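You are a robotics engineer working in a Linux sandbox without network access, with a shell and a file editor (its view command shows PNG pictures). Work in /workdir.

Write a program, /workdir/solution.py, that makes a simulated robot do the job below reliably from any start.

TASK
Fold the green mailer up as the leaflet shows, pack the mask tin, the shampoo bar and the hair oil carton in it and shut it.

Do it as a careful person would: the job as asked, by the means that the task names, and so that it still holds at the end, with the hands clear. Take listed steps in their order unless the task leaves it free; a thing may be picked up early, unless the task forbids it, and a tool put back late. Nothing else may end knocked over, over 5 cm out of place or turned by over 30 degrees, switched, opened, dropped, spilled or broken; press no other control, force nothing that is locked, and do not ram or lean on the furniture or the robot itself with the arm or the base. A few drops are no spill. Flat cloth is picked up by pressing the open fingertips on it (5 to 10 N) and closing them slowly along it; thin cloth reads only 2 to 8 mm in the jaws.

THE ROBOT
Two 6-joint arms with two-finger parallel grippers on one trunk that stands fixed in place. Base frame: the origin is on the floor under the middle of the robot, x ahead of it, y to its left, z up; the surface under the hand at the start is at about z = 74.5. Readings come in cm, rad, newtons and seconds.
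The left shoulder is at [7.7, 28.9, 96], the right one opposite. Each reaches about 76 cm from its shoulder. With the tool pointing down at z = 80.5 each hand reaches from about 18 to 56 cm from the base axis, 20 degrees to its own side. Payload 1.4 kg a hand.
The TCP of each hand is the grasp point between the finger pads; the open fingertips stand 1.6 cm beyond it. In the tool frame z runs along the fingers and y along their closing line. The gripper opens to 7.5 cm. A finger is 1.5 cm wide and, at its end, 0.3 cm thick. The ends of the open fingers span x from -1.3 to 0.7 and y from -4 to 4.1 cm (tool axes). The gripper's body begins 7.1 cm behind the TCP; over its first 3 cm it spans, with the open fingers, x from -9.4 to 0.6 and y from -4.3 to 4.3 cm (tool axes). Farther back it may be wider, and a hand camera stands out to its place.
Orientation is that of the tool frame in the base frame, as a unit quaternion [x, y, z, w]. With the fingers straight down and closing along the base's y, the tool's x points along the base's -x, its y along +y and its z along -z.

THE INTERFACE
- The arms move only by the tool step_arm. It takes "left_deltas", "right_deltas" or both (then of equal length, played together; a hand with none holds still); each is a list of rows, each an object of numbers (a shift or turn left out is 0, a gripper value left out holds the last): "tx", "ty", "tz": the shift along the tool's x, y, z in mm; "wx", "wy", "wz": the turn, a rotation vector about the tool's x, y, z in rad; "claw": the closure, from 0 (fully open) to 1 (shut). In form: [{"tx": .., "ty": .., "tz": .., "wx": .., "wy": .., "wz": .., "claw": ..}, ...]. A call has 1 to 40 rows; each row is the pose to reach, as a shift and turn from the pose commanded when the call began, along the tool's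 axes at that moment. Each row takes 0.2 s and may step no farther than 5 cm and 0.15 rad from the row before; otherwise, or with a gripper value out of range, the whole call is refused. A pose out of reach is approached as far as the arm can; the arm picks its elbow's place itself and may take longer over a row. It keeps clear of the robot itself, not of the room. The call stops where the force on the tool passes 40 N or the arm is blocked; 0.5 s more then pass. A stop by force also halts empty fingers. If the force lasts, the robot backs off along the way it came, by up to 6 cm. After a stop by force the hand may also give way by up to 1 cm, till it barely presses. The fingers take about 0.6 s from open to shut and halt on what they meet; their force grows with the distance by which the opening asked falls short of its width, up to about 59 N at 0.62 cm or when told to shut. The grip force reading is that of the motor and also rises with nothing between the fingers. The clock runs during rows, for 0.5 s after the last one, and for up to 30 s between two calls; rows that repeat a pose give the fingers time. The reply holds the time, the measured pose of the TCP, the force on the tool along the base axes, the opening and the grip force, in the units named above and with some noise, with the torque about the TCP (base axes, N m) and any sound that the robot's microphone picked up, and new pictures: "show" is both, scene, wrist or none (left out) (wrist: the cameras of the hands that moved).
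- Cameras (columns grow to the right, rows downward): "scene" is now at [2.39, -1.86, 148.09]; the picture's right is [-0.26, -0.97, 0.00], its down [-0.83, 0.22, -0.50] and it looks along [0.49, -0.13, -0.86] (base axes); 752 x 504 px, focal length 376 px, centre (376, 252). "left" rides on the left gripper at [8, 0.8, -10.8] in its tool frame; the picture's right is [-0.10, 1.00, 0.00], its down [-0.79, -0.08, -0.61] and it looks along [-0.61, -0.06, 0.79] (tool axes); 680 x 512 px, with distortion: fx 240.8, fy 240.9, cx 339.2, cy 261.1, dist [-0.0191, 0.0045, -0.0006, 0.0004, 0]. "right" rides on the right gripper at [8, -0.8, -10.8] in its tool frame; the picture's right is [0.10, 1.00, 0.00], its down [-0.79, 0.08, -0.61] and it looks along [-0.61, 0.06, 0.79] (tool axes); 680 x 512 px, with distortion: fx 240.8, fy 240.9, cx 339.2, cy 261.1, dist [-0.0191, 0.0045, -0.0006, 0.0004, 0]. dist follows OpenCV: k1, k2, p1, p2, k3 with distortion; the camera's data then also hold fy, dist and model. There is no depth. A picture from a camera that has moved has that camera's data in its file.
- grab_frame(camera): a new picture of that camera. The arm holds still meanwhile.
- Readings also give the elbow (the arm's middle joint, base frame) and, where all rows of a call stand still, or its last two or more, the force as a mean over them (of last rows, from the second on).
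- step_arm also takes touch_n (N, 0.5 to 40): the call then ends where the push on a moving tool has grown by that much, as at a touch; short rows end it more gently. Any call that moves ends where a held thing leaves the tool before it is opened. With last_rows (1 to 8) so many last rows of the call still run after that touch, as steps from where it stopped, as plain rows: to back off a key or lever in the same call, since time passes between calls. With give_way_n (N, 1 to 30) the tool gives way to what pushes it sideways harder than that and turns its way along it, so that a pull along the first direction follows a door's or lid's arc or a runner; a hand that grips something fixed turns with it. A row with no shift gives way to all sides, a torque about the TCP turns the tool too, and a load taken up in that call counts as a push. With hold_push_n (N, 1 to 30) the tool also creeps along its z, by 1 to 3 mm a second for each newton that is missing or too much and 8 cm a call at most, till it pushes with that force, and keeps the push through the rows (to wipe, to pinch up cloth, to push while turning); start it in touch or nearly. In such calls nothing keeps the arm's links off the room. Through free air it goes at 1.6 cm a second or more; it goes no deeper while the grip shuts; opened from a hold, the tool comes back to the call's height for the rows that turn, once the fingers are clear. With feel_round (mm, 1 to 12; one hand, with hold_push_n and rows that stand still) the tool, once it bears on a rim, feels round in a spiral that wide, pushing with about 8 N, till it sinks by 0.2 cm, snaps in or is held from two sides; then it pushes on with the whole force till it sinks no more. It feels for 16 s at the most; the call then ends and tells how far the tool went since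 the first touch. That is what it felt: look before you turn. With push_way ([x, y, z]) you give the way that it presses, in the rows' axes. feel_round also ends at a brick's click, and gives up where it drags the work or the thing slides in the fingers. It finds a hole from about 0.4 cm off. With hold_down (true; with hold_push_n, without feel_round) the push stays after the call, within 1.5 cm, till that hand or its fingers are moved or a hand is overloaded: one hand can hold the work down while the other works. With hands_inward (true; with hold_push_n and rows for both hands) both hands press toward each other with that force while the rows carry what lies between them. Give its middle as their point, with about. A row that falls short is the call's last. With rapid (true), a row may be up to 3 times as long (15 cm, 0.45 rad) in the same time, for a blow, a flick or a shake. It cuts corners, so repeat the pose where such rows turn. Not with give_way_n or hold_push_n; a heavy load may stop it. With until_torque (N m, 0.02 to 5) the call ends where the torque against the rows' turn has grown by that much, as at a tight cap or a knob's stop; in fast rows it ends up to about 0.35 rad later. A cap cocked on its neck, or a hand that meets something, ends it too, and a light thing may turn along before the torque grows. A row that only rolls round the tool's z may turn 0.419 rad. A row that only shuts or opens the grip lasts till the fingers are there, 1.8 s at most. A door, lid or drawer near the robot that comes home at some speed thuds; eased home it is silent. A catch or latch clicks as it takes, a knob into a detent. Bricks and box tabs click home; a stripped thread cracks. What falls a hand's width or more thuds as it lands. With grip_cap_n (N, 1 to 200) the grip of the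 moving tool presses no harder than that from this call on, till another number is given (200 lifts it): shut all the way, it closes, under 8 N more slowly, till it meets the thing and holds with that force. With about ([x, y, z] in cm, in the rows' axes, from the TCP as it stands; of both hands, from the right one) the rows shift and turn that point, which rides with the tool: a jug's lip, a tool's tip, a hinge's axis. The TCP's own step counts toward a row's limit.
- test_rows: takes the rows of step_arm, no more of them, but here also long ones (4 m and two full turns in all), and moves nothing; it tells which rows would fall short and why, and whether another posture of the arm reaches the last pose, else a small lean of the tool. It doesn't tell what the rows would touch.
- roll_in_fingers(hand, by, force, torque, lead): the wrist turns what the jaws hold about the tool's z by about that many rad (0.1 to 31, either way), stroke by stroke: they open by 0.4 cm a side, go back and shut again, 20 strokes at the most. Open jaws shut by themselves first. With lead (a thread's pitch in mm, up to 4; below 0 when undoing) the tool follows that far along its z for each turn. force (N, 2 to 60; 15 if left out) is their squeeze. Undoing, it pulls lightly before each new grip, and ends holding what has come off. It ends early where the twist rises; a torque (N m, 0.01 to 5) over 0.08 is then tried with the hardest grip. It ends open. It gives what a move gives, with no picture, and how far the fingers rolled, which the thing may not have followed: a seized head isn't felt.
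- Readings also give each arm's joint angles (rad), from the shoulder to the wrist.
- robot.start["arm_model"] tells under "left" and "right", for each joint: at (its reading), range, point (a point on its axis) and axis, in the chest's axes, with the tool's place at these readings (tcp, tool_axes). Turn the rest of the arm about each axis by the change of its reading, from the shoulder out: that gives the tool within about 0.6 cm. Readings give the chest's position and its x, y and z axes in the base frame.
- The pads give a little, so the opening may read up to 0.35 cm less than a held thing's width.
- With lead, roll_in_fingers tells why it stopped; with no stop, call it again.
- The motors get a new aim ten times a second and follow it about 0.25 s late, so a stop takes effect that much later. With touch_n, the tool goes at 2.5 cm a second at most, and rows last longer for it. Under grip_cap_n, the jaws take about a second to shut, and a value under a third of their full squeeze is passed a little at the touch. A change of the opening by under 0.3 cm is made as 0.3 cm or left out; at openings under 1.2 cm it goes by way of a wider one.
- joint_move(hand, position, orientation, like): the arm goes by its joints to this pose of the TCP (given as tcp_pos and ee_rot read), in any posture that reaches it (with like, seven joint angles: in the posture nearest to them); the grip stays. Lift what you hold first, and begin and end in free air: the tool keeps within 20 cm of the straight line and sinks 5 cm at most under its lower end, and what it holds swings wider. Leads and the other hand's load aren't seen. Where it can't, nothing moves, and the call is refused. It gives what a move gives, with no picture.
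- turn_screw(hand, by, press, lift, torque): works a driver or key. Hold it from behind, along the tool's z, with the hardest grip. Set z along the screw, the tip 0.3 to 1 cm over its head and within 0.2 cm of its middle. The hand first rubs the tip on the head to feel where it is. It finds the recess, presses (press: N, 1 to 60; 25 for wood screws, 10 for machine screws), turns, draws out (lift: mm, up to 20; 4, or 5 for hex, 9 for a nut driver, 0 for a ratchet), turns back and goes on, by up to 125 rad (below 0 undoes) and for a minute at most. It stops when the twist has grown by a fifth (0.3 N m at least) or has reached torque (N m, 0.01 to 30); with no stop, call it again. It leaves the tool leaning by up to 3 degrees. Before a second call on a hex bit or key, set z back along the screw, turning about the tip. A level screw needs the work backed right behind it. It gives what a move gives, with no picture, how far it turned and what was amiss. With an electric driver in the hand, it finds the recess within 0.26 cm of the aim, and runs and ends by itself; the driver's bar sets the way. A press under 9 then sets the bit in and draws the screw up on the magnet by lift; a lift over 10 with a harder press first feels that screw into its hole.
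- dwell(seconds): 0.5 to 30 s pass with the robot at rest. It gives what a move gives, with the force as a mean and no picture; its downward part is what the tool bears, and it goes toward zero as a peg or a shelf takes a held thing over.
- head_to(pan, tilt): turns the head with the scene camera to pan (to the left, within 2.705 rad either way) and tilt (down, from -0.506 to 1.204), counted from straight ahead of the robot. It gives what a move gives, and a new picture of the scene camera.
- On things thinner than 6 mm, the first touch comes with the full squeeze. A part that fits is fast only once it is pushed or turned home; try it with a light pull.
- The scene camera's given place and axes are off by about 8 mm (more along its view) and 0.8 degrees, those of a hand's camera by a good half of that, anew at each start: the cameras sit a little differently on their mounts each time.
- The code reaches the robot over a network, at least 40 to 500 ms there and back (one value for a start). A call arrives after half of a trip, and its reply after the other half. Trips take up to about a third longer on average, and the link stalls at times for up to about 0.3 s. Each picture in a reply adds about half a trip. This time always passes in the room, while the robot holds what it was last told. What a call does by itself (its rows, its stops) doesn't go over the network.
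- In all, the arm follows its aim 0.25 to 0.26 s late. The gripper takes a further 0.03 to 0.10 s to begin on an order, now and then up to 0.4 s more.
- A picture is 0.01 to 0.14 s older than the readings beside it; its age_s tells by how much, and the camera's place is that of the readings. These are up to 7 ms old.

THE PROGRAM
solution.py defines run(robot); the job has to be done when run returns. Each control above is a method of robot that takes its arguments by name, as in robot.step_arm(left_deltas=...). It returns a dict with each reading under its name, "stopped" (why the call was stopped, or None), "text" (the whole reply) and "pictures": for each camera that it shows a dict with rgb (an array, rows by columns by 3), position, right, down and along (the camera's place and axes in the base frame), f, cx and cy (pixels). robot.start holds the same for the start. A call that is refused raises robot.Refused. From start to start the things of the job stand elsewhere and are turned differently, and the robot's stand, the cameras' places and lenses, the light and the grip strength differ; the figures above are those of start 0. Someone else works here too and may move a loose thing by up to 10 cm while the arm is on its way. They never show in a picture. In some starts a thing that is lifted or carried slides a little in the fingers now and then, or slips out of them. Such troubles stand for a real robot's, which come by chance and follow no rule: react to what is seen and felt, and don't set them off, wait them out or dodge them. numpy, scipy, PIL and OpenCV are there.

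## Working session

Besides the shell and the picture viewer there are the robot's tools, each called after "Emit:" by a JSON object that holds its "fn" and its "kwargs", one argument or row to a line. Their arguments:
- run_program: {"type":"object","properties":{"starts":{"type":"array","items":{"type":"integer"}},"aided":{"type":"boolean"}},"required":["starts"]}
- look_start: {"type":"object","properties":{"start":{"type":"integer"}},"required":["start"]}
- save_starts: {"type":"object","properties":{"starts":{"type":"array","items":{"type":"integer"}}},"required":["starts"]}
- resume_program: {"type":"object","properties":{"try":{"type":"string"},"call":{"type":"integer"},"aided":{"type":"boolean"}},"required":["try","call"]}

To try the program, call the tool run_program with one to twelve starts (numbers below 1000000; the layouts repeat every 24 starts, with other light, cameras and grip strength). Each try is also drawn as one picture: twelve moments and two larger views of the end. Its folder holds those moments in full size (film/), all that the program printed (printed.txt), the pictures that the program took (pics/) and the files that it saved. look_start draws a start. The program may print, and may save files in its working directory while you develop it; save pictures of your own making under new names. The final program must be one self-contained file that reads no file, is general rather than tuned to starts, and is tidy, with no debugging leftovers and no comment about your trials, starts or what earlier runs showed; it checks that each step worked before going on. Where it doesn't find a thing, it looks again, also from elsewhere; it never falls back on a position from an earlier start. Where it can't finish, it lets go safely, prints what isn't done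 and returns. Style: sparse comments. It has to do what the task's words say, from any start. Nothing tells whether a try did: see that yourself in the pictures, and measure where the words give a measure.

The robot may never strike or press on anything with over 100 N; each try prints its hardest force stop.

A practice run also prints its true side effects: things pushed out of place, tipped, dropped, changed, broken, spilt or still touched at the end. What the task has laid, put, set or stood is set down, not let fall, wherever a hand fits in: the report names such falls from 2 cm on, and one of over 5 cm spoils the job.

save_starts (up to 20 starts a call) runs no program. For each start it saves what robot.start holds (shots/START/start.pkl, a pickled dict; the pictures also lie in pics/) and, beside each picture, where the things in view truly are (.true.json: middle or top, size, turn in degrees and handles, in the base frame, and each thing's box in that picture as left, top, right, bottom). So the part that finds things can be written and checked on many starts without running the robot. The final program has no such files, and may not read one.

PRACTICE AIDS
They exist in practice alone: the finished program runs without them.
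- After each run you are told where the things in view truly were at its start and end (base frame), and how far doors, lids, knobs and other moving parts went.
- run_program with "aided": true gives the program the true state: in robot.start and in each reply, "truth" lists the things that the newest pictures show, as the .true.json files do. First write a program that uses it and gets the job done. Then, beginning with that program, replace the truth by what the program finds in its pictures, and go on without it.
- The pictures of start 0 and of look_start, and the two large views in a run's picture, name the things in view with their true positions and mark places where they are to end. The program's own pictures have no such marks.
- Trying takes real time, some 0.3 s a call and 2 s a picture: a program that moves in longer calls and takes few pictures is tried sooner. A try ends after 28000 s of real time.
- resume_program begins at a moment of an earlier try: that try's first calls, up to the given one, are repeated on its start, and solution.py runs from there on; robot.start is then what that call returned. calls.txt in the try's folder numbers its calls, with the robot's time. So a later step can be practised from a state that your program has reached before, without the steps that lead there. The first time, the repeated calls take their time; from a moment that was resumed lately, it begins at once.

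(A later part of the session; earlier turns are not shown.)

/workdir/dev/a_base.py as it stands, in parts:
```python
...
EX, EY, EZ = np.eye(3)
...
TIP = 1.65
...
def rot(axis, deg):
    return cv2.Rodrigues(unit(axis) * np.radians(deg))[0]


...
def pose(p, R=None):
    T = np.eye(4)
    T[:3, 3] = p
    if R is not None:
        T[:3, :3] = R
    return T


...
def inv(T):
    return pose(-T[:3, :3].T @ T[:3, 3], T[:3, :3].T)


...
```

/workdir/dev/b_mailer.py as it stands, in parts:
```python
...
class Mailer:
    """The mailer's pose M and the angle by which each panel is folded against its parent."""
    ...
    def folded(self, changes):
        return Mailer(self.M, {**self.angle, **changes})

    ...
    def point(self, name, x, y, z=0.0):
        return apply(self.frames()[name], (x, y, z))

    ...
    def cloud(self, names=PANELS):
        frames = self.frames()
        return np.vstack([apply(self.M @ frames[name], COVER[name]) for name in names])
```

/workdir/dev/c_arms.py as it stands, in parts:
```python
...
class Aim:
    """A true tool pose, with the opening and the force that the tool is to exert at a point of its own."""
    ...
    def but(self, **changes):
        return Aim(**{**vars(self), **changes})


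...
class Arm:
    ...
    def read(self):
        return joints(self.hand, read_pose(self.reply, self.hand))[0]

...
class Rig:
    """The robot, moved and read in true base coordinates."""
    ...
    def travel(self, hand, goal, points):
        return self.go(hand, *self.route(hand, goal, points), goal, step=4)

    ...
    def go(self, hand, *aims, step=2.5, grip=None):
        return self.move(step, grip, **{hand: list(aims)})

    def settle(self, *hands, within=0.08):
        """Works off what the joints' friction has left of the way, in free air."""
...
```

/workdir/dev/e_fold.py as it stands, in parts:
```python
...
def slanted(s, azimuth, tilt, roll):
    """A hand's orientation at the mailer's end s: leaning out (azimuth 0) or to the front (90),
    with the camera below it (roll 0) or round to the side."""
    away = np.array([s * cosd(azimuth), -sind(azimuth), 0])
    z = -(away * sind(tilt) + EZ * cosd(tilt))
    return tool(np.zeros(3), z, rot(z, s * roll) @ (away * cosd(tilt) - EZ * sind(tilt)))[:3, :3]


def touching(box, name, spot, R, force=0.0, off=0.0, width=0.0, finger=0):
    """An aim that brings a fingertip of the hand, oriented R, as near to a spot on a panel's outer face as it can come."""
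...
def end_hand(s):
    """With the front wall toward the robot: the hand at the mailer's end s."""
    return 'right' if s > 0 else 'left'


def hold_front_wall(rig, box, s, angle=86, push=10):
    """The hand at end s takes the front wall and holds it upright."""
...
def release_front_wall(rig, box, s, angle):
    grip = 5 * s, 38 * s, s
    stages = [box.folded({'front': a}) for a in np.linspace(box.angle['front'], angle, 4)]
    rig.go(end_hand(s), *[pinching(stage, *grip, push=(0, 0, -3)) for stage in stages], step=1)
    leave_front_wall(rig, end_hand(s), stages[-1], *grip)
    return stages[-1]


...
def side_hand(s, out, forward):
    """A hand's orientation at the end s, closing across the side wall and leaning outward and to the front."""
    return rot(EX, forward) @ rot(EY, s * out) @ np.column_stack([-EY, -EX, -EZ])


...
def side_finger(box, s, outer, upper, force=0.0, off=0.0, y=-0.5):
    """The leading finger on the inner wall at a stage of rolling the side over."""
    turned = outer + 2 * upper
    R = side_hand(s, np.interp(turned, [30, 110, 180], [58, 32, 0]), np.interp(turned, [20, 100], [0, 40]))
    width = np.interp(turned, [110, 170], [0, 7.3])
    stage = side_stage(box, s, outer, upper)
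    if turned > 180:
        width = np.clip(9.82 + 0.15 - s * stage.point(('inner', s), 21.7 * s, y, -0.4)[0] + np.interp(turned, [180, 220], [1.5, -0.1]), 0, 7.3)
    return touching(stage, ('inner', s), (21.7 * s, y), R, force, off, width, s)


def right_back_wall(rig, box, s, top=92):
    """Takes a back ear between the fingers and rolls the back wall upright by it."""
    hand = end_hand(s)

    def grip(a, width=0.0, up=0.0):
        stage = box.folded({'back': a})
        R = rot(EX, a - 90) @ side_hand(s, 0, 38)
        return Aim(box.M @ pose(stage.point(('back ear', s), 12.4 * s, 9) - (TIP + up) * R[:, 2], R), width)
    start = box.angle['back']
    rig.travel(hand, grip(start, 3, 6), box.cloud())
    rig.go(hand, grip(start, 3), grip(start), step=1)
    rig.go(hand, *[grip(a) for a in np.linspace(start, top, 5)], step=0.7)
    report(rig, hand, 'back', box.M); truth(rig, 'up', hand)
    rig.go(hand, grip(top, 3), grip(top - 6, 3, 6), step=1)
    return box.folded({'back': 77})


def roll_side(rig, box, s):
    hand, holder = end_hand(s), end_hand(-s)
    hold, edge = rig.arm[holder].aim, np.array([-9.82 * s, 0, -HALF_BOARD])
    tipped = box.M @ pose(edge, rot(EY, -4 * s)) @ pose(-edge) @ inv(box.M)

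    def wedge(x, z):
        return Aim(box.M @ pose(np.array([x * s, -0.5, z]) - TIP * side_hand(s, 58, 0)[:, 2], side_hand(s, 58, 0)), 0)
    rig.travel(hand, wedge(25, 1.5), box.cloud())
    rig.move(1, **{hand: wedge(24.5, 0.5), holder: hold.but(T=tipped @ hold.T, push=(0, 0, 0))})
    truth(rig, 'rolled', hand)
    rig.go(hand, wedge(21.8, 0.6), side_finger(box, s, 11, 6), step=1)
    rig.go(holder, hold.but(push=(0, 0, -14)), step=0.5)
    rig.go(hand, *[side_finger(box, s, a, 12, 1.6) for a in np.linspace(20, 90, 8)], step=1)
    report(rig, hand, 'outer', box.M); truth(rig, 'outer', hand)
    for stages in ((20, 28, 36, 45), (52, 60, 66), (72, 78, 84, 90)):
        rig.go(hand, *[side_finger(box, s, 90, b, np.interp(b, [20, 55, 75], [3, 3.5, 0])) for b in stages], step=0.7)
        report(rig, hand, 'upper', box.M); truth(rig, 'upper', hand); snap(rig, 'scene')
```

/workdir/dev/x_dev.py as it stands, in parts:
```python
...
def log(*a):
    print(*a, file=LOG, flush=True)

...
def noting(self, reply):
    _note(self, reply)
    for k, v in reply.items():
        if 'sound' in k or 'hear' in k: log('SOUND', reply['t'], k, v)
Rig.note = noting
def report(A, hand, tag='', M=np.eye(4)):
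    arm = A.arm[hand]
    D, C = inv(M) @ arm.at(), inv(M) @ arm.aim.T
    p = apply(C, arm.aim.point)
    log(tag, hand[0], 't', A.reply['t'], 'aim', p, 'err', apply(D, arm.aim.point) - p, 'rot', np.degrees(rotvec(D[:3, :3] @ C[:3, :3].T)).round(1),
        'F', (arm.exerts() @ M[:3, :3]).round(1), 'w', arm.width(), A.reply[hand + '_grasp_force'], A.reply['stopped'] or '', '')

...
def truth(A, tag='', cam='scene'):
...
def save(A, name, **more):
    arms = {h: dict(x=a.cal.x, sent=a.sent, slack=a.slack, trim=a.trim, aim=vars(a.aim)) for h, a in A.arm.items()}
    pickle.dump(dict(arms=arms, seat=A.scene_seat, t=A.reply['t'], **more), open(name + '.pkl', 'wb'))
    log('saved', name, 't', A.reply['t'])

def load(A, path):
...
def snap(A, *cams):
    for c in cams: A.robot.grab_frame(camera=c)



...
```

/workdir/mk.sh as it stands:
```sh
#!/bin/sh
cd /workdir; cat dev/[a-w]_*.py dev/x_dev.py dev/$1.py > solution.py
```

```bash
cd /workdir
python3 - <<'EOF'
s=open('dev/e_fold.py').read()
a=s.index('def right_back_wall'); b=s.index('def roll_side')
s=s[:a]+'''def along_fingers(box, tip, R, width=0.0, back=0.0, push=(0, 0, 0)):
    return Aim(box.M @ pose(np.array(tip) - (TIP + back) * R[:, 2], R), width, box.M[:3, :3] @ np.array(push, float))


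def clamp_walls(rig, box, s):
    """Stands the front and back wall upright and leaves the hand at the other end clamping both ears there."""
    hand, holder = end_hand(s), end_hand(-s)

    def on_ear(a, width=0.0, back=0.0):
        tip = box.folded({'back': a}).point(('back ear', s), 12.4 * s, 9)
        return along_fingers(box, tip, rot(EX, a - 90) @ side_hand(s, 0, 38), width, back)

    def on_ears(width=0.0, back=0.0):
        return along_fingers(box, (-9.5 * s, 0.6, 1.0), side_hand(s, 0, 36), width, back)
    start = box.angle['back']
    rig.travel(hand, on_ear(start, 3, 6), box.cloud())
    rig.go(hand, on_ear(start, 3), on_ear(start), step=1)
    rig.go(hand, *[on_ear(a) for a in np.linspace(start, 92, 5)], step=0.7)
    report(rig, hand, 'back', box.M); truth(rig, 'up', hand)
    box = box.folded({'back': 90})
    rig.travel(holder, on_ears(3.4, 8), box.cloud())
    rig.go(holder, on_ears(3.4), step=1.2)
    rig.settle(holder)
    rig.go(holder, on_ears(), step=0.7, grip=18)
    report(rig, holder, 'ears', box.M); truth(rig, 'ears', holder)
    rig.go(hand, on_ear(92, 3), on_ear(92, 3, 7), step=1.2)
    truth(rig, 'let go', holder)

    def on_front(a, force=0.0, off=0.0):
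        return touching(box.folded({'front': a}), 'front', (3 * s, -10.6), slanted(s, 50, 45, 0), force, off)
    rig.travel(hand, on_front(box.angle['front'], off=1.2), box.cloud())
    rig.go(hand, *[on_front(a, f) for a, f in zip(np.linspace(box.angle['front'], 91, 4), (3, 9, 12, 15))], step=0.6)
    report(rig, hand, 'front', box.M); truth(rig, 'front', holder)
    rig.go(holder, on_ears(), grip=200)
    rig.go(hand, on_front(90), on_front(88, off=2), step=1)
    report(rig, holder, 'clamped', box.M); truth(rig, 'clamped', holder)
    return box.folded({'front': 90})


'''+s[b:]
s=s.replace("""    rig.go(holder, hold.but(push=(0, 0, -14)), step=0.5)
""","""    rig.go(holder, hold.but(T=inv(tipped) @ hold.T, push=(0, 0, -8)), step=0.5)
""")
s=s.replace("""    for stages in ((20, 28, 36, 45), (52, 60, 66), (72, 78, 84, 90)):""","""    rig.go(holder, hold.but(push=(0, 0, -8)), step=0.5)
    for stages in ((20, 28, 36, 45), (52, 60, 66), (72, 78), (84,), (90,)):""")
s=s.replace("truth(rig, 'upper', hand); snap(rig, 'scene')","truth(rig, 'upper', hand)")
s=s.replace("[180, 220], [1.5, -0.1])","[180, 220], [1.5, 0.25])")
open('dev/e_fold.py','w').write(s)
EOF
cat > dev/e1.py <<'EOF'


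def run(robot):
    A = Rig(robot)
    d = load(A, '034_start6/ears'); G = d['G']
    box = Mailer(d['M'], d['angle']).folded({'back': 60, 'front': 59})
    box = clamp_walls(A, box, -1)
    save(A, 'clamped', G=G, M=box.M, angle=box.angle)
    roll_side(A, box, -1)
    save(A, 'rolled', G=G, M=box.M, angle=box.angle)
EOF
./mk.sh e1; ./dry
```

```text
dry ok 55.3
```

Emit:
{"fn": "resume_program", "kwargs": {
  "try": "034_start6",
  "call": 161,
  "aided": true
}}

```text
start 6: the program ran to its end; ended at 516 s after 37 calls; force stops 0; side effects: mailer right back ear is still touched; mailer left roll is still touched; mailer left inner is still touched; picture: runs/039_start6/film.png
truly, at the start (base frame, cm): green mailer middle [44.0, -8.5, 74.6], turned -1.0 degrees; mask tin middle [52.8, -29.9, 75.7], turned -41.0 degrees; green mailer inside top [44.0, -8.1, 74.8], turned -1.0 degrees; shampoo bar middle [34.7, 27.6, 75.5], turned -108.0 degrees; hair oil carton middle [59.1, 24.8, 75.6], turned -104.0 degrees; green mailer left lid wing middle [33.1, 9.1, 74.6], turned to 0.0 degrees (shut 90.0, open 0.0); green mailer left back ear middle [32.0, 0.3, 74.6], turned to 0.0 degrees (shut 90.0, open 0.0); green mailer tuck flap middle [44.2, 17.2, 74.6], turned to -0.0 degrees (shut 90.0, open 0.0); green mailer lid middle [44.1, 9.0, 74.6], turned to -0.0 degrees (shut 90.0, open 0.0); green mailer left front ear middle [31.9, -17.0, 74.6], turned to -0.0 degrees (shut 90.0, open 0.0); green mailer left outer wall middle [31.0, -8.4, 74.6], turned to -0.0 degrees (shut 90.0, open 0.0); green mailer left wall top middle [27.5, -8.3, 74.6], turned to 0.0 degrees (shut 90.0, open 0.0); green mailer left inner wall middle [24.0,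 -8.3, 74.6], turned to 0.0 degrees (shut 90.0, open 0.0); green mailer back wall middle [44.0, 0.3, 74.6], turned to -0.0 degrees (shut 90.0, open 0.0); green mailer front wall middle [43.9, -17.3, 74.6], turned to 0.0 degrees (shut 90.0, open 0.0); green mailer right lid wing middle [55.1, 8.9, 74.6], turned to 0.0 degrees (shut 90.0, open 0.0)
truly, at the end (base frame, cm): green mailer middle [45.9, -1.7, 74.6], turned -99.0 degrees; mask tin middle [52.8, -29.9, 75.7], turned -41.0 degrees; green mailer inside top [46.3, -1.7, 74.8], turned -99.0 degrees; shampoo bar middle [34.7, 27.6, 75.5], turned -108.0 degrees; hair oil carton middle [59.1, 24.8, 75.6], turned -104.0 degrees; green mailer left wall top middle [47.4, 7.8, 81.3], turned to 28.8 degrees (shut 90.0, open 0.0); green mailer left inner wall middle [46.9, 4.6, 81.7], turned to 58.0 degrees (shut 90.0, open 0.0); green mailer right back ear middle [47.5, -11.6, 77.7], turned to 89.6 degrees (shut 90.0, open 0.0); green mailer right outer wall middle [43.8, -14.5, 74.7], turned to 0.6 degrees (shut 90.0, open 0.0); green mailer right front ear middle [38.8, -10.3, 78.6], turned to 86.9 degrees (shut 90.0, open 0.0); green mailer left outer wall middle [47.4, 8.0, 77.8], turned to 90.5 degrees (shut 90.0, open 0.0); green mailer left back ear middle [50.5, 7.0, 77.7], turned to 94.4 degrees (shut 90.0, open 0.0); green mailer left lid wing middle [53.4, 8.3, 86.5], turned to -0.1 degrees (shut 90.0, open 0.0); green mailer right wall top middle [43.3, -18.0, 74.7], turned to 0.0 degrees (shut 90.0, open 0.0); green mailer left front ear middle [41.7, 8.2, 78.5], turned to 99.6 degrees (shut 90.0, open 0.0); green mailer right inner wall middle [42.7, -21.3, 74.8], turned to -0.0 degrees (shut 90.0,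 open 0.0)
truly, parts that move: green mailer left lid wing turns from 90 (shut) to 0 (open) degrees: 0 at the start, -0.1 to 0 on the way, -0.1 at the end; green mailer left back ear turns from 90 (shut) to 0 (open) degrees: 0 at the start, 0 to 98.1 on the way, 94.4 at the end; green mailer tuck flap turns from 90 (shut) to 0 (open) degrees: -0 at the start, -0 to 0.6 on the way, 0.6 at the end; green mailer lid turns from 90 (shut) to 0 (open) degrees: -0 at the start, -0 to 0.1 on the way, -0 at the end; green mailer left front ear turns from 90 (shut) to 0 (open) degrees: -0 at the start, -0 to 99.6 on the way, 99.6 at the end; green mailer left outer wall turns from 90 (shut) to 0 (open) degrees: -0 at the start, -0 to 90.7 on the way, 90.5 at the end; green mailer left wall top turns from 90 (shut) to 0 (open) degrees: 0 at the start, 0 to 28.8 on the way, 28.8 at the end; green mailer left inner wall turns from 90 (shut) to 0 (open) degrees: 0 at the start, 0 to 73.1 on the way, 58 at the end
```

```bash
cd /workdir && ./lg; tail -1 $(ls -d runs/*/|tail -1)calls.txt
```

```text
back l t 447.3 aim [-9.84  2.65  3.25] err [ 0.01  0.01 -0.12] rot [-0.3 -0.1  0.1] F [-0.2 -0.4  0.8] w 0.23 53.1  
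    up (44.0, -0.9, 74.7, -92.0, 0) BW=90 FW=59 LBE=89 LFE=98 RBE=85 TF=1
ears r t 459.8 aim [9.5 0.6 1. ] err [-0.09 -0.1   0.11] rot [ 0.4 -0.3  0.8] F [-0.1  0.  -0.7] w 0.23 18.5  
    ears (44.0, -1.0, 74.7, -91.0, 0) BW=90 LBE=88 LFE=98 RBE=87 RFE=87
    let go (44.0, -1.0, 74.7, -92.0, 0) FW=59 LBE=84 LFE=98 RBE=87 RFE=87
front l t 475.9 aim [-3.   -6.11  4.96] err [-0.31  8.97  7.85] rot [19.7 -5.4  9.7] F [-1.3 -1.7  1.6] w 0.0 39.7  
    front (45.2, -1.4, 74.7, -97.0, 0) BW=88 FW=59 RBE=91 RFE=90 TF=1
clamped r t 481.6 aim [9.5 0.6 1. ] err [-0.01  0.34  0.33] rot [ 1.   0.2 -0.1] F [-0.1 -0.5 -0.2] w 0.19 53.3  
    clamped (44.8, -1.4, 74.7, -95.0, 0) BW=88 FW=48 LBE=83 LFE=98 RBE=92 RFE=90
saved clamped t 481.6
    rolled (44.6, -1.3, 75.2, -94.0, 3) BW=87 FW=48 RBE=91 RFE=90 ROW=3
outer l t 503.2 aim [-8.06 -0.5  11.61] err [-0.11 -0.36 -0.28] rot [-0.8  0.3  0.1] F [ 1.5  0.2 -0.3] w 0.53 0.1  
    outer (44.8, -1.4, 74.6, -93.0, 0) BW=88 LBE=90 LFE=98 LIW=10 LOW=90 LWT=11 RBE=97 RFE=98 ROW=1
upper l t 508.3 aim [-4.45 -0.5   7.2 ] err [ 0.3  -0.76  0.48] rot [-1.1 -0.1 -1.6] F [ 1.7  4.5 -8. ] w 7.26 0.1  
    upper (44.1, -1.8, 74.6, -89.0, 0) BW=89 LBE=90 LFE=98 LIW=63 LOW=90 LWT=23 RBE=97 RFE=100 ROW=1
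upper l t 510.9 aim [-5.3  -0.5   3.62] err [0.88 2.82 3.86] rot [ 7.3 -2.4  2. ] F [  2.6   4.9 -11.8] w 4.98 1.6  
    upper (45.9, -1.6, 74.6, -99.0, 0) LBE=97 LFE=98 LIW=73 LOW=91 LWT=17 RBE=89 RFE=87 ROW=1
upper l t 512.5 aim [-6.38 -0.5   2.16] err [1.26 4.56 5.53] rot [11.2 -4.6  3.1] F [  3.3   3.4 -11.1] w 3.42 1.4  
    upper (45.9, -1.7, 74.6, -99.0, 0) LBE=98 LFE=98 LIW=68 LOW=91 LWT=21 RBE=90 RFE=87 ROW=1
upper l t 513.8 aim [-6.85 -0.5   1.69] err [1.41 5.25 6.04] rot [13.  -5.2  3.5] F [  3.2   2.5 -11.3] w 2.55 1.8  
    upper LBE=98 LFE=99 LIW=64 LOW=91 LWT=24 RBE=90 RFE=87 ROW=1
upper l t 515.5 aim [-7.35 -0.5   1.43] err [1.6  5.53 6.36] rot [13.7 -5.6  3.3] F [  3.1   2.3 -11.5] w 1.56 0.8  
    upper LBE=95 LFE=100 LIW=58 LOW=90 LWT=29 RBE=90 RFE=87 ROW=1
saved rolled t 515.5
198 515.8 s grab_frame
```

```bash
cd /workdir && python3 - <<'EOF'
s=open('dev/e_fold.py').read()
a=s.index('\n    def on_front(a'); b=s.index('def roll_side')
s=s[:a]+'''    box = hold_front_wall(rig, box, s, 96, 6)
    report(rig, hand, 'front', box.M); truth(rig, 'front', holder)
    rig.go(holder, on_ears(), grip=200)
    box = release_front_wall(rig, box, s, 90)
    report(rig, holder, 'clamped', box.M); truth(rig, 'clamped', holder)
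    return box


'''+s[b:]
s=s.replace("step=0.7, grip=18)","step=0.7, grip=6)")
open('dev/e_fold.py','w').write(s)
EOF
./mk.sh e1; ./dry
```

```text
dry ok 57.5
```

Emit:
{"fn": "resume_program", "kwargs": {
  "try": "034_start6",
  "call": 161,
  "aided": true
}}

```text
start 6: the program ran to its end; ended at 518 s after 41 calls; force stops 0; side effects: mailer right front ear is still touched; mailer right back ear is still touched; mailer left side is still touched; mailer left inner is still touched; picture: runs/040_start6/film.png
truly, at the start (base frame, cm): green mailer middle [44.0, -8.5, 74.6], turned -1.0 degrees; mask tin middle [52.8, -29.9, 75.7], turned -41.0 degrees; green mailer inside top [44.0, -8.1, 74.8], turned -1.0 degrees; shampoo bar middle [34.7, 27.6, 75.5], turned -108.0 degrees; hair oil carton middle [59.1, 24.8, 75.6], turned -104.0 degrees; green mailer left lid wing middle [33.1, 9.1, 74.6], turned to 0.0 degrees (shut 90.0, open 0.0); green mailer left back ear middle [32.0, 0.3, 74.6], turned to 0.0 degrees (shut 90.0, open 0.0); green mailer tuck flap middle [44.2, 17.2, 74.6], turned to -0.0 degrees (shut 90.0, open 0.0); green mailer lid middle [44.1, 9.0, 74.6], turned to -0.0 degrees (shut 90.0, open 0.0); green mailer left front ear middle [31.9, -17.0, 74.6], turned to -0.0 degrees (shut 90.0, open 0.0); green mailer left outer wall middle [31.0, -8.4, 74.6], turned to -0.0 degrees (shut 90.0, open 0.0); green mailer left wall top middle [27.5, -8.3, 74.6], turned to 0.0 degrees (shut 90.0, open 0.0); green mailer left inner wall middle [24.0, -8.3, 74.6], turned to 0.0 degrees (shut 90.0, open 0.0); green mailer back wall middle [44.0, 0.3, 74.6], turned to -0.0 degrees (shut 90.0, open 0.0); green mailer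 front wall middle [43.9, -17.3, 74.6], turned to 0.0 degrees (shut 90.0, open 0.0); green mailer right lid wing middle [55.1, 8.9, 74.6], turned to 0.0 degrees (shut 90.0, open 0.0)
truly, at the end (base frame, cm): green mailer middle [44.0, -1.4, 74.6], turned -94.0 degrees; mask tin middle [52.8, -29.9, 75.7], turned -41.0 degrees; green mailer inside top [44.4, -1.4, 74.8], turned -94.0 degrees; shampoo bar middle [34.7, 27.6, 75.5], turned -108.0 degrees; hair oil carton middle [59.1, 24.8, 75.6], turned -104.0 degrees; green mailer left inner wall middle [44.6, 7.4, 78.1], turned to 103.4 degrees (shut 90.0, open 0.0); green mailer left outer wall middle [44.6, 8.4, 77.8], turned to 89.5 degrees (shut 90.0, open 0.0); green mailer left front ear middle [41.5, 8.2, 77.6], turned to 90.3 degrees (shut 90.0, open 0.0); green mailer right front ear middle [40.4, -10.7, 77.6], turned to 90.3 degrees (shut 90.0, open 0.0); green mailer left wall top middle [44.6, 8.1, 81.1], turned to 69.8 degrees (shut 90.0, open 0.0); green mailer right back ear middle [46.7, -11.1, 77.7], turned to 90.2 degrees (shut 90.0, open 0.0); green mailer right outer wall middle [43.2, -14.4, 74.7], turned to 0.8 degrees (shut 90.0, open 0.0); green mailer left back ear middle [47.8, 7.9, 77.7], turned to 89.5 degrees (shut 90.0, open 0.0); green mailer right wall top middle [43.0, -17.9, 74.7], turned to -0.0 degrees (shut 90.0, open 0.0); green mailer front wall middle [38.5, -1.1, 77.8], turned to 91.3 degrees (shut 90.0, open 0.0); green mailer right inner wall middle [42.8, -21.3, 74.8], turned to -0.0 degrees (shut 90.0, open 0.0)
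truly, parts that move: green mailer left lid wing turns from 90 (shut) to 0 (open) degrees: 0 at the start, -0.1 to 0 on the way, -0.1 at the end; green mailer left back ear turns from 90 (shut) to 0 (open) degrees: 0 at the start, 0 to 90 on the way, 89.5 at the end; green mailer tuck flap turns from 90 (shut) to 0 (open) degrees: -0 at the start, -0 to 0.6 on the way, 0.6 at the end; green mailer lid turns from 90 (shut) to 0 (open) degrees: -0 at the start, -0 to 0.1 on the way, -0 at the end; green mailer left front ear turns from 90 (shut) to 0 (open) degrees: -0 at the start, -0 to 98 on the way, 90.3 at the end; green mailer left outer wall turns from 90 (shut) to 0 (open) degrees: -0 at the start, -0 to 90.4 on the way, 89.5 at the end; green mailer left wall top turns from 90 (shut) to 0 (open) degrees: 0 at the start, 0 to 69.8 on the way, 69.8 at the end; green mailer left inner wall turns from 90 (shut) to 0 (open) degrees: 0 at the start, 0 to 103.4 on the way, 103.4 at the end
```

```bash
cd /workdir && ./lg; tail -1 $(ls -d runs/*/|tail -1)calls.txt
```

```text
back l t 447.4 aim [-9.84  2.65  3.25] err [ 0.01 -0.04 -0.13] rot [-0.2 -0.1  0.1] F [-0.2 -0.4  0.7] w 0.23 53.1  
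    up (44.0, -0.9, 74.6, -92.0, 0) BW=90 FW=59 LBE=88 LFE=98 RBE=85 TF=1
ears r t 459.3 aim [9.5 0.6 1. ] err [-0.07 -0.02  0.17] rot [ 0.4 -0.5  0.6] F [-0.3  0.5 -1.4] w 0.23 53.3  
    ears (44.0, -1.0, 74.7, -92.0, 0) BW=90 LBE=88 LFE=98 RBE=86 RFE=87
    let go BW=90 LBE=84 LFE=98 RBE=87 RFE=87
front l t 477.4 aim [-5.   -5.38  2.59] err [0.29 0.24 0.19] rot [ 2.  -0.6 -1.5] F [-1.2 -0.3 -4.1] w 0.23 53.3  
    front (44.1, -1.3, 74.7, -94.0, 1) BW=89 FW=92 LBE=83 LFE=98 RBE=91 RFE=91
clamped r t 484.7 aim [9.5 0.6 1. ] err [-0.25  0.16  0.28] rot [ 1.  -0.1  0.4] F [-0.1  0.1 -1.4] w 0.23 52.6  
    clamped (44.1, -1.0, 74.8, -92.0, 2) BW=89 FW=92 LBE=83 LFE=98 RBE=90 RFE=90
saved clamped t 484.7
    rolled (44.0, -1.2, 75.4, -93.0, 4) BW=89 FW=92 RBE=90 RFE=90 ROW=4
outer l t 505.6 aim [-8.06 -0.5  11.61] err [ 0.03 -0.14 -0.2 ] rot [-0.3 -0.  -0.2] F [ 1.  -0.2 -0.2] w 0.38 0.0  
    outer (43.9, -1.3, 74.6, -93.0, 0) FW=92 LBE=90 LFE=98 LIW=10 LOW=90 LWT=12 RBE=91 RFE=91 ROW=1
upper l t 510.7 aim [-4.45 -0.5   7.2 ] err [ 0.39 -0.73 -0.4 ] rot [-1.3 -0.3 -0.8] F [-0.7  0.6 -2.6] w 7.11 0.4  
    upper (44.0, -1.4, 74.6, -93.0, 0) FW=92 LBE=90 LFE=98 LIW=24 LOW=90 LWT=69 RBE=90 RFE=90 ROW=1
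upper l t 513.3 aim [-5.3  -0.5   3.62] err [0.31 0.18 0.33] rot [ 0.6 -0.5  0. ] F [-1.   0.6 -2.3] w 4.94 0.2  
    upper FW=91 LBE=90 LFE=98 LIW=59 LOW=90 LWT=69 RBE=90 RFE=90 ROW=1
upper l t 514.8 aim [-6.38 -0.5   2.16] err [0.52 0.48 0.95] rot [ 1.5 -1.2 -0.2] F [ 0.4  1.5 -3.1] w 3.46 0.7  
    upper FW=91 LBE=90 LFE=98 LIW=78 LOW=90 LWT=69 RBE=90 RFE=90 ROW=1
upper l t 516.1 aim [-6.85 -0.5   1.69] err [0.55 0.61 0.89] rot [ 1.6 -1.1 -0.2] F [ 0.2  1.  -2.6] w 2.47 1.4  
    upper FW=91 LBE=90 LFE=95 LIW=92 LOW=90 LWT=69 RBE=90 RFE=90 ROW=1
upper l t 517.8 aim [-7.35 -0.5   1.43] err [0.44 0.67 0.83] rot [ 1.5 -1.5 -0. ] F [-0.2  0.2 -1.4] w 1.48 1.0  
    upper (44.0, -1.4, 74.6, -94.0, 0) FW=91 LBE=90 LFE=90 LIW=103 LOW=90 LWT=70 RBE=90 RFE=90 ROW=1
saved rolled t 517.8
202 518.0 s grab_frame
```

```bash
cd /workdir
python3 - <<'EOF'
s=open('dev/x_dev.py').read()
s=s.replace("""        if 'sound' in k or 'hear' in k: log('SOUND', reply['t'], k, v)""","""        if not re.match(r'(left|right)_|(left|right) joints|chest|head pan|t$|text|stopped|pictures|truth|arm_model', k): log('EXTRA', reply['t'], k, v)""")
open('dev/x_dev.py','w').write(s)
EOF
cat > dev/e1.py <<'EOF'


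def run(robot):
    A = Rig(robot)
    d = load(A, '040_start6/rolled'); G = d['G']
    box = Mailer(d['M'], d['angle'])
    def clamp(width=0, z=1.6, push=0): return along_fingers(box, (-9.48, -0.5, z), side_hand(-1, 0, 40), width, push=(0, 0, -push))
    for w, cap, push in ((0, 5, 0), (0, 5, 10), (0, 10, 18), (0, 200, 18)):
        A.go('left', clamp(w, push=push), step=0.5, grip=cap); report(A, 'left', f'{w} {cap} {push}', box.M); truth(A, '', 'left')
    A.go('left', clamp(), clamp(3), step=0.5); truth(A, 'open', 'left')
    log(A.reply['text'])
EOF
./mk.sh e1; ./dry
```

```text
dry ok 13.5
```

Emit:
{"fn": "resume_program", "kwargs": {
  "try": "040_start6",
  "call": 202,
  "aided": true
}}

```text
start 6: the program ran to its end; ended at 535 s after 10 calls; force stops 0; side effects: mailer right front ear is still touched; mailer right back ear is still touched; mailer left inner is still touched; picture: runs/041_start6/film.png
truly, at the start (base frame, cm): green mailer middle [44.0, -8.5, 74.6], turned -1.0 degrees; mask tin middle [52.8, -29.9, 75.7], turned -41.0 degrees; green mailer inside top [44.0, -8.1, 74.8], turned -1.0 degrees; shampoo bar middle [34.7, 27.6, 75.5], turned -108.0 degrees; hair oil carton middle [59.1, 24.8, 75.6], turned -104.0 degrees; green mailer left lid wing middle [33.1, 9.1, 74.6], turned to 0.0 degrees (shut 90.0, open 0.0); green mailer left back ear middle [32.0, 0.3, 74.6], turned to 0.0 degrees (shut 90.0, open 0.0); green mailer tuck flap middle [44.2, 17.2, 74.6], turned to -0.0 degrees (shut 90.0, open 0.0); green mailer lid middle [44.1, 9.0, 74.6], turned to -0.0 degrees (shut 90.0, open 0.0); green mailer left front ear middle [31.9, -17.0, 74.6], turned to -0.0 degrees (shut 90.0, open 0.0); green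 mailer left outer wall middle [31.0, -8.4, 74.6], turned to -0.0 degrees (shut 90.0, open 0.0); green mailer left wall top middle [27.5, -8.3, 74.6], turned to 0.0 degrees (shut 90.0, open 0.0); green mailer left inner wall middle [24.0, -8.3, 74.6], turned to 0.0 degrees (shut 90.0, open 0.0); green mailer back wall middle [44.0, 0.3, 74.6], turned to -0.0 degrees (shut 90.0, open 0.0); green mailer front wall middle [43.9, -17.3, 74.6], turned to 0.0 degrees (shut 90.0, open 0.0); green mailer right lid wing middle [55.1, 8.9, 74.6], turned to 0.0 degrees (shut 90.0, open 0.0)
truly, at the end (base frame, cm): green mailer middle [44.0, -1.4, 74.6], turned -93.0 degrees; mask tin middle [52.8, -29.9, 75.7], turned -41.0 degrees; green mailer inside top [44.4, -1.4, 74.8], turned -93.0 degrees; shampoo bar middle [34.7, 27.6, 75.5], turned -108.0 degrees; hair oil carton middle [59.1, 24.8, 75.6], turned -104.0 degrees; green mailer left outer wall middle [44.6, 8.4, 77.8], turned to 89.1 degrees (shut 90.0, open 0.0); green mailer left front ear middle [41.5, 8.3, 77.6], turned to 89.6 degrees (shut 90.0, open 0.0); green mailer left inner wall middle [44.5, 7.1, 78.3], turned to 103.5 degrees (shut 90.0, open 0.0); green mailer right front ear middle [40.4, -10.7, 77.6], turned to 90.0 degrees (shut 90.0, open 0.0); green mailer left wall top middle [44.6, 8.2, 81.1], turned to 62.2 degrees (shut 90.0, open 0.0); green mailer right back ear middle [46.6, -11.1, 77.7], turned to 89.9 degrees (shut 90.0, open 0.0); green mailer right outer wall middle [43.2, -14.4, 74.7], turned to 0.7 degrees (shut 90.0, open 0.0); green mailer right wall top middle [43.0, -17.9, 74.7], turned to -0.0 degrees (shut 90.0, open 0.0); green mailer front wall middle [38.4, -1.1, 77.8],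 turned to 91.3 degrees (shut 90.0, open 0.0); green mailer right inner wall middle [42.8, -21.3, 74.8], turned to -0.0 degrees (shut 90.0, open 0.0); green mailer left lid wing middle [50.5, 9.2, 86.5], turned to -0.1 degrees (shut 90.0, open 0.0)
truly, parts that move: green mailer left lid wing turns from 90 (shut) to 0 (open) degrees: 0 at the start, -0.1 to 0 on the way, -0.1 at the end; green mailer left back ear turns from 90 (shut) to 0 (open) degrees: 0 at the start, 0 to 90 on the way, 89.4 at the end; green mailer tuck flap turns from 90 (shut) to 0 (open) degrees: -0 at the start, -0 to 0.6 on the way, 0.6 at the end; green mailer lid turns from 90 (shut) to 0 (open) degrees: -0 at the start, -0 to 0.1 on the way, -0 at the end; green mailer left front ear turns from 90 (shut) to 0 (open) degrees: -0 at the start, -0 to 98 on the way, 89.6 at the end; green mailer left outer wall turns from 90 (shut) to 0 (open) degrees: -0 at the start, -0 to 90.4 on the way, 89.1 at the end; green mailer left wall top turns from 90 (shut) to 0 (open) degrees: 0 at the start, 0 to 69.8 on the way, 62.2 at the end; green mailer left inner wall turns from 90 (shut) to 0 (open) degrees: 0 at the start, 0 to 111.4 on the way, 103.5 at the end
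```

```bash
cd /workdir && ./lg | cut -c1-200 | head -30; tail -1 $(ls -d runs/*/|tail -1)calls.txt
```

```text
EXTRA 518.0 taken 
0 5 0 l t 519.3 aim [-7.26 -0.5   1.6 ] err [0.27 0.56 0.61] rot [ 1.4 -0.7 -0.1] F [ 0.1  0.  -1.2] w 0.87 28.0  
     (44.0, -1.4, 74.6, -93.0, 0) FW=91 LBE=90 LFE=90 LIW=111 LOW=90 LWT=69 RBE=90 RFE=90 ROW=1
0 5 10 l t 523.3 aim [-9.48 -0.5   1.6 ] err [0.38 0.61 0.5 ] rot [ 1.1 -0.5 -0.3] F [  0.2   0.6 -10.8] w 0.87 27.6  
     FW=91 LBE=90 LFE=90 LIW=111 LOW=90 LWT=69 RBE=90 RFE=90 ROW=1
0 10 18 l t 526.6 aim [-9.48 -0.5   1.6 ] err [0.69 0.33 0.37] rot [ 1.1 -0.8 -0.7] F [ -0.    1.1 -18.9] w 0.87 27.3  
     FW=91 LBE=90 LFE=90 LIW=111 LOW=90 LWT=69 RBE=90 RFE=90 ROW=1
0 200 18 l t 527.8 aim [-9.48 -0.5   1.6 ] err [0.65 0.38 0.4 ] rot [ 1.2 -0.7 -0.8] F [  0.    0.9 -18.8] w 0.87 27.9  
     FW=91 LBE=90 LFE=90 LIW=111 LOW=90 LWT=69 RBE=90 RFE=90 ROW=1
    open FW=91 LBE=89 LFE=90 LIW=104 LOW=89 LWT=62 RBE=90 RFE=90 ROW=1
t: 534.5
left_tcp_pos: [42.86, 6.87, 78.92]
left_ee_rot: [-0.003, 0.925, -0.028, 0.379]
left_wrist_force: [0.1, -1.2, 0.7]
left_mean force: [0.71, -0.59, -0.33]
left_ft_torque: [0.01, -0.02, 0.02]
left_width: 3.0
left_grasp_force: 0.0
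left_joint angles: [0.663, 0.52, 0.0, 2.166, -0.23, 1.972, 0.524]
left_elbow: [17.89, 20.71, 118.88]
right_tcp_pos: [42.99, -11.25, 76.52]
right_ee_rot: [0.024, 0.957, -0.021, 0.287]
right_wrist_force: [0.9, 0.8, 7.9]
right_mean force: [0.44, 0.58, 7.97]
right_ft_torque: [0.01, -0.11, -0.02]
right_width: 0.23
right_grasp_force: 53.2
right_joint angles: [0.553, 0.586, 0.0, 2.056, 0.016, 1.911, 0.518]
right_elbow: [20.1, -21.31, 118.02]
left joints allow a turn about the tool's z of: [2.618, -1.571]
212 534.6 s grab_frame
```

```bash
cd /workdir; wc -l dev/*.py
```

```text
  204 dev/a_base.py
   78 dev/b_mailer.py
  122 dev/b_view.py
  233 dev/c_arms.py
   99 dev/d_calib.py
   11 dev/e1.py
  293 dev/e_fold.py
   11 dev/lib.py
   15 dev/mont.py
    9 dev/off.py
   88 dev/x_dev.py
 1163 total
```

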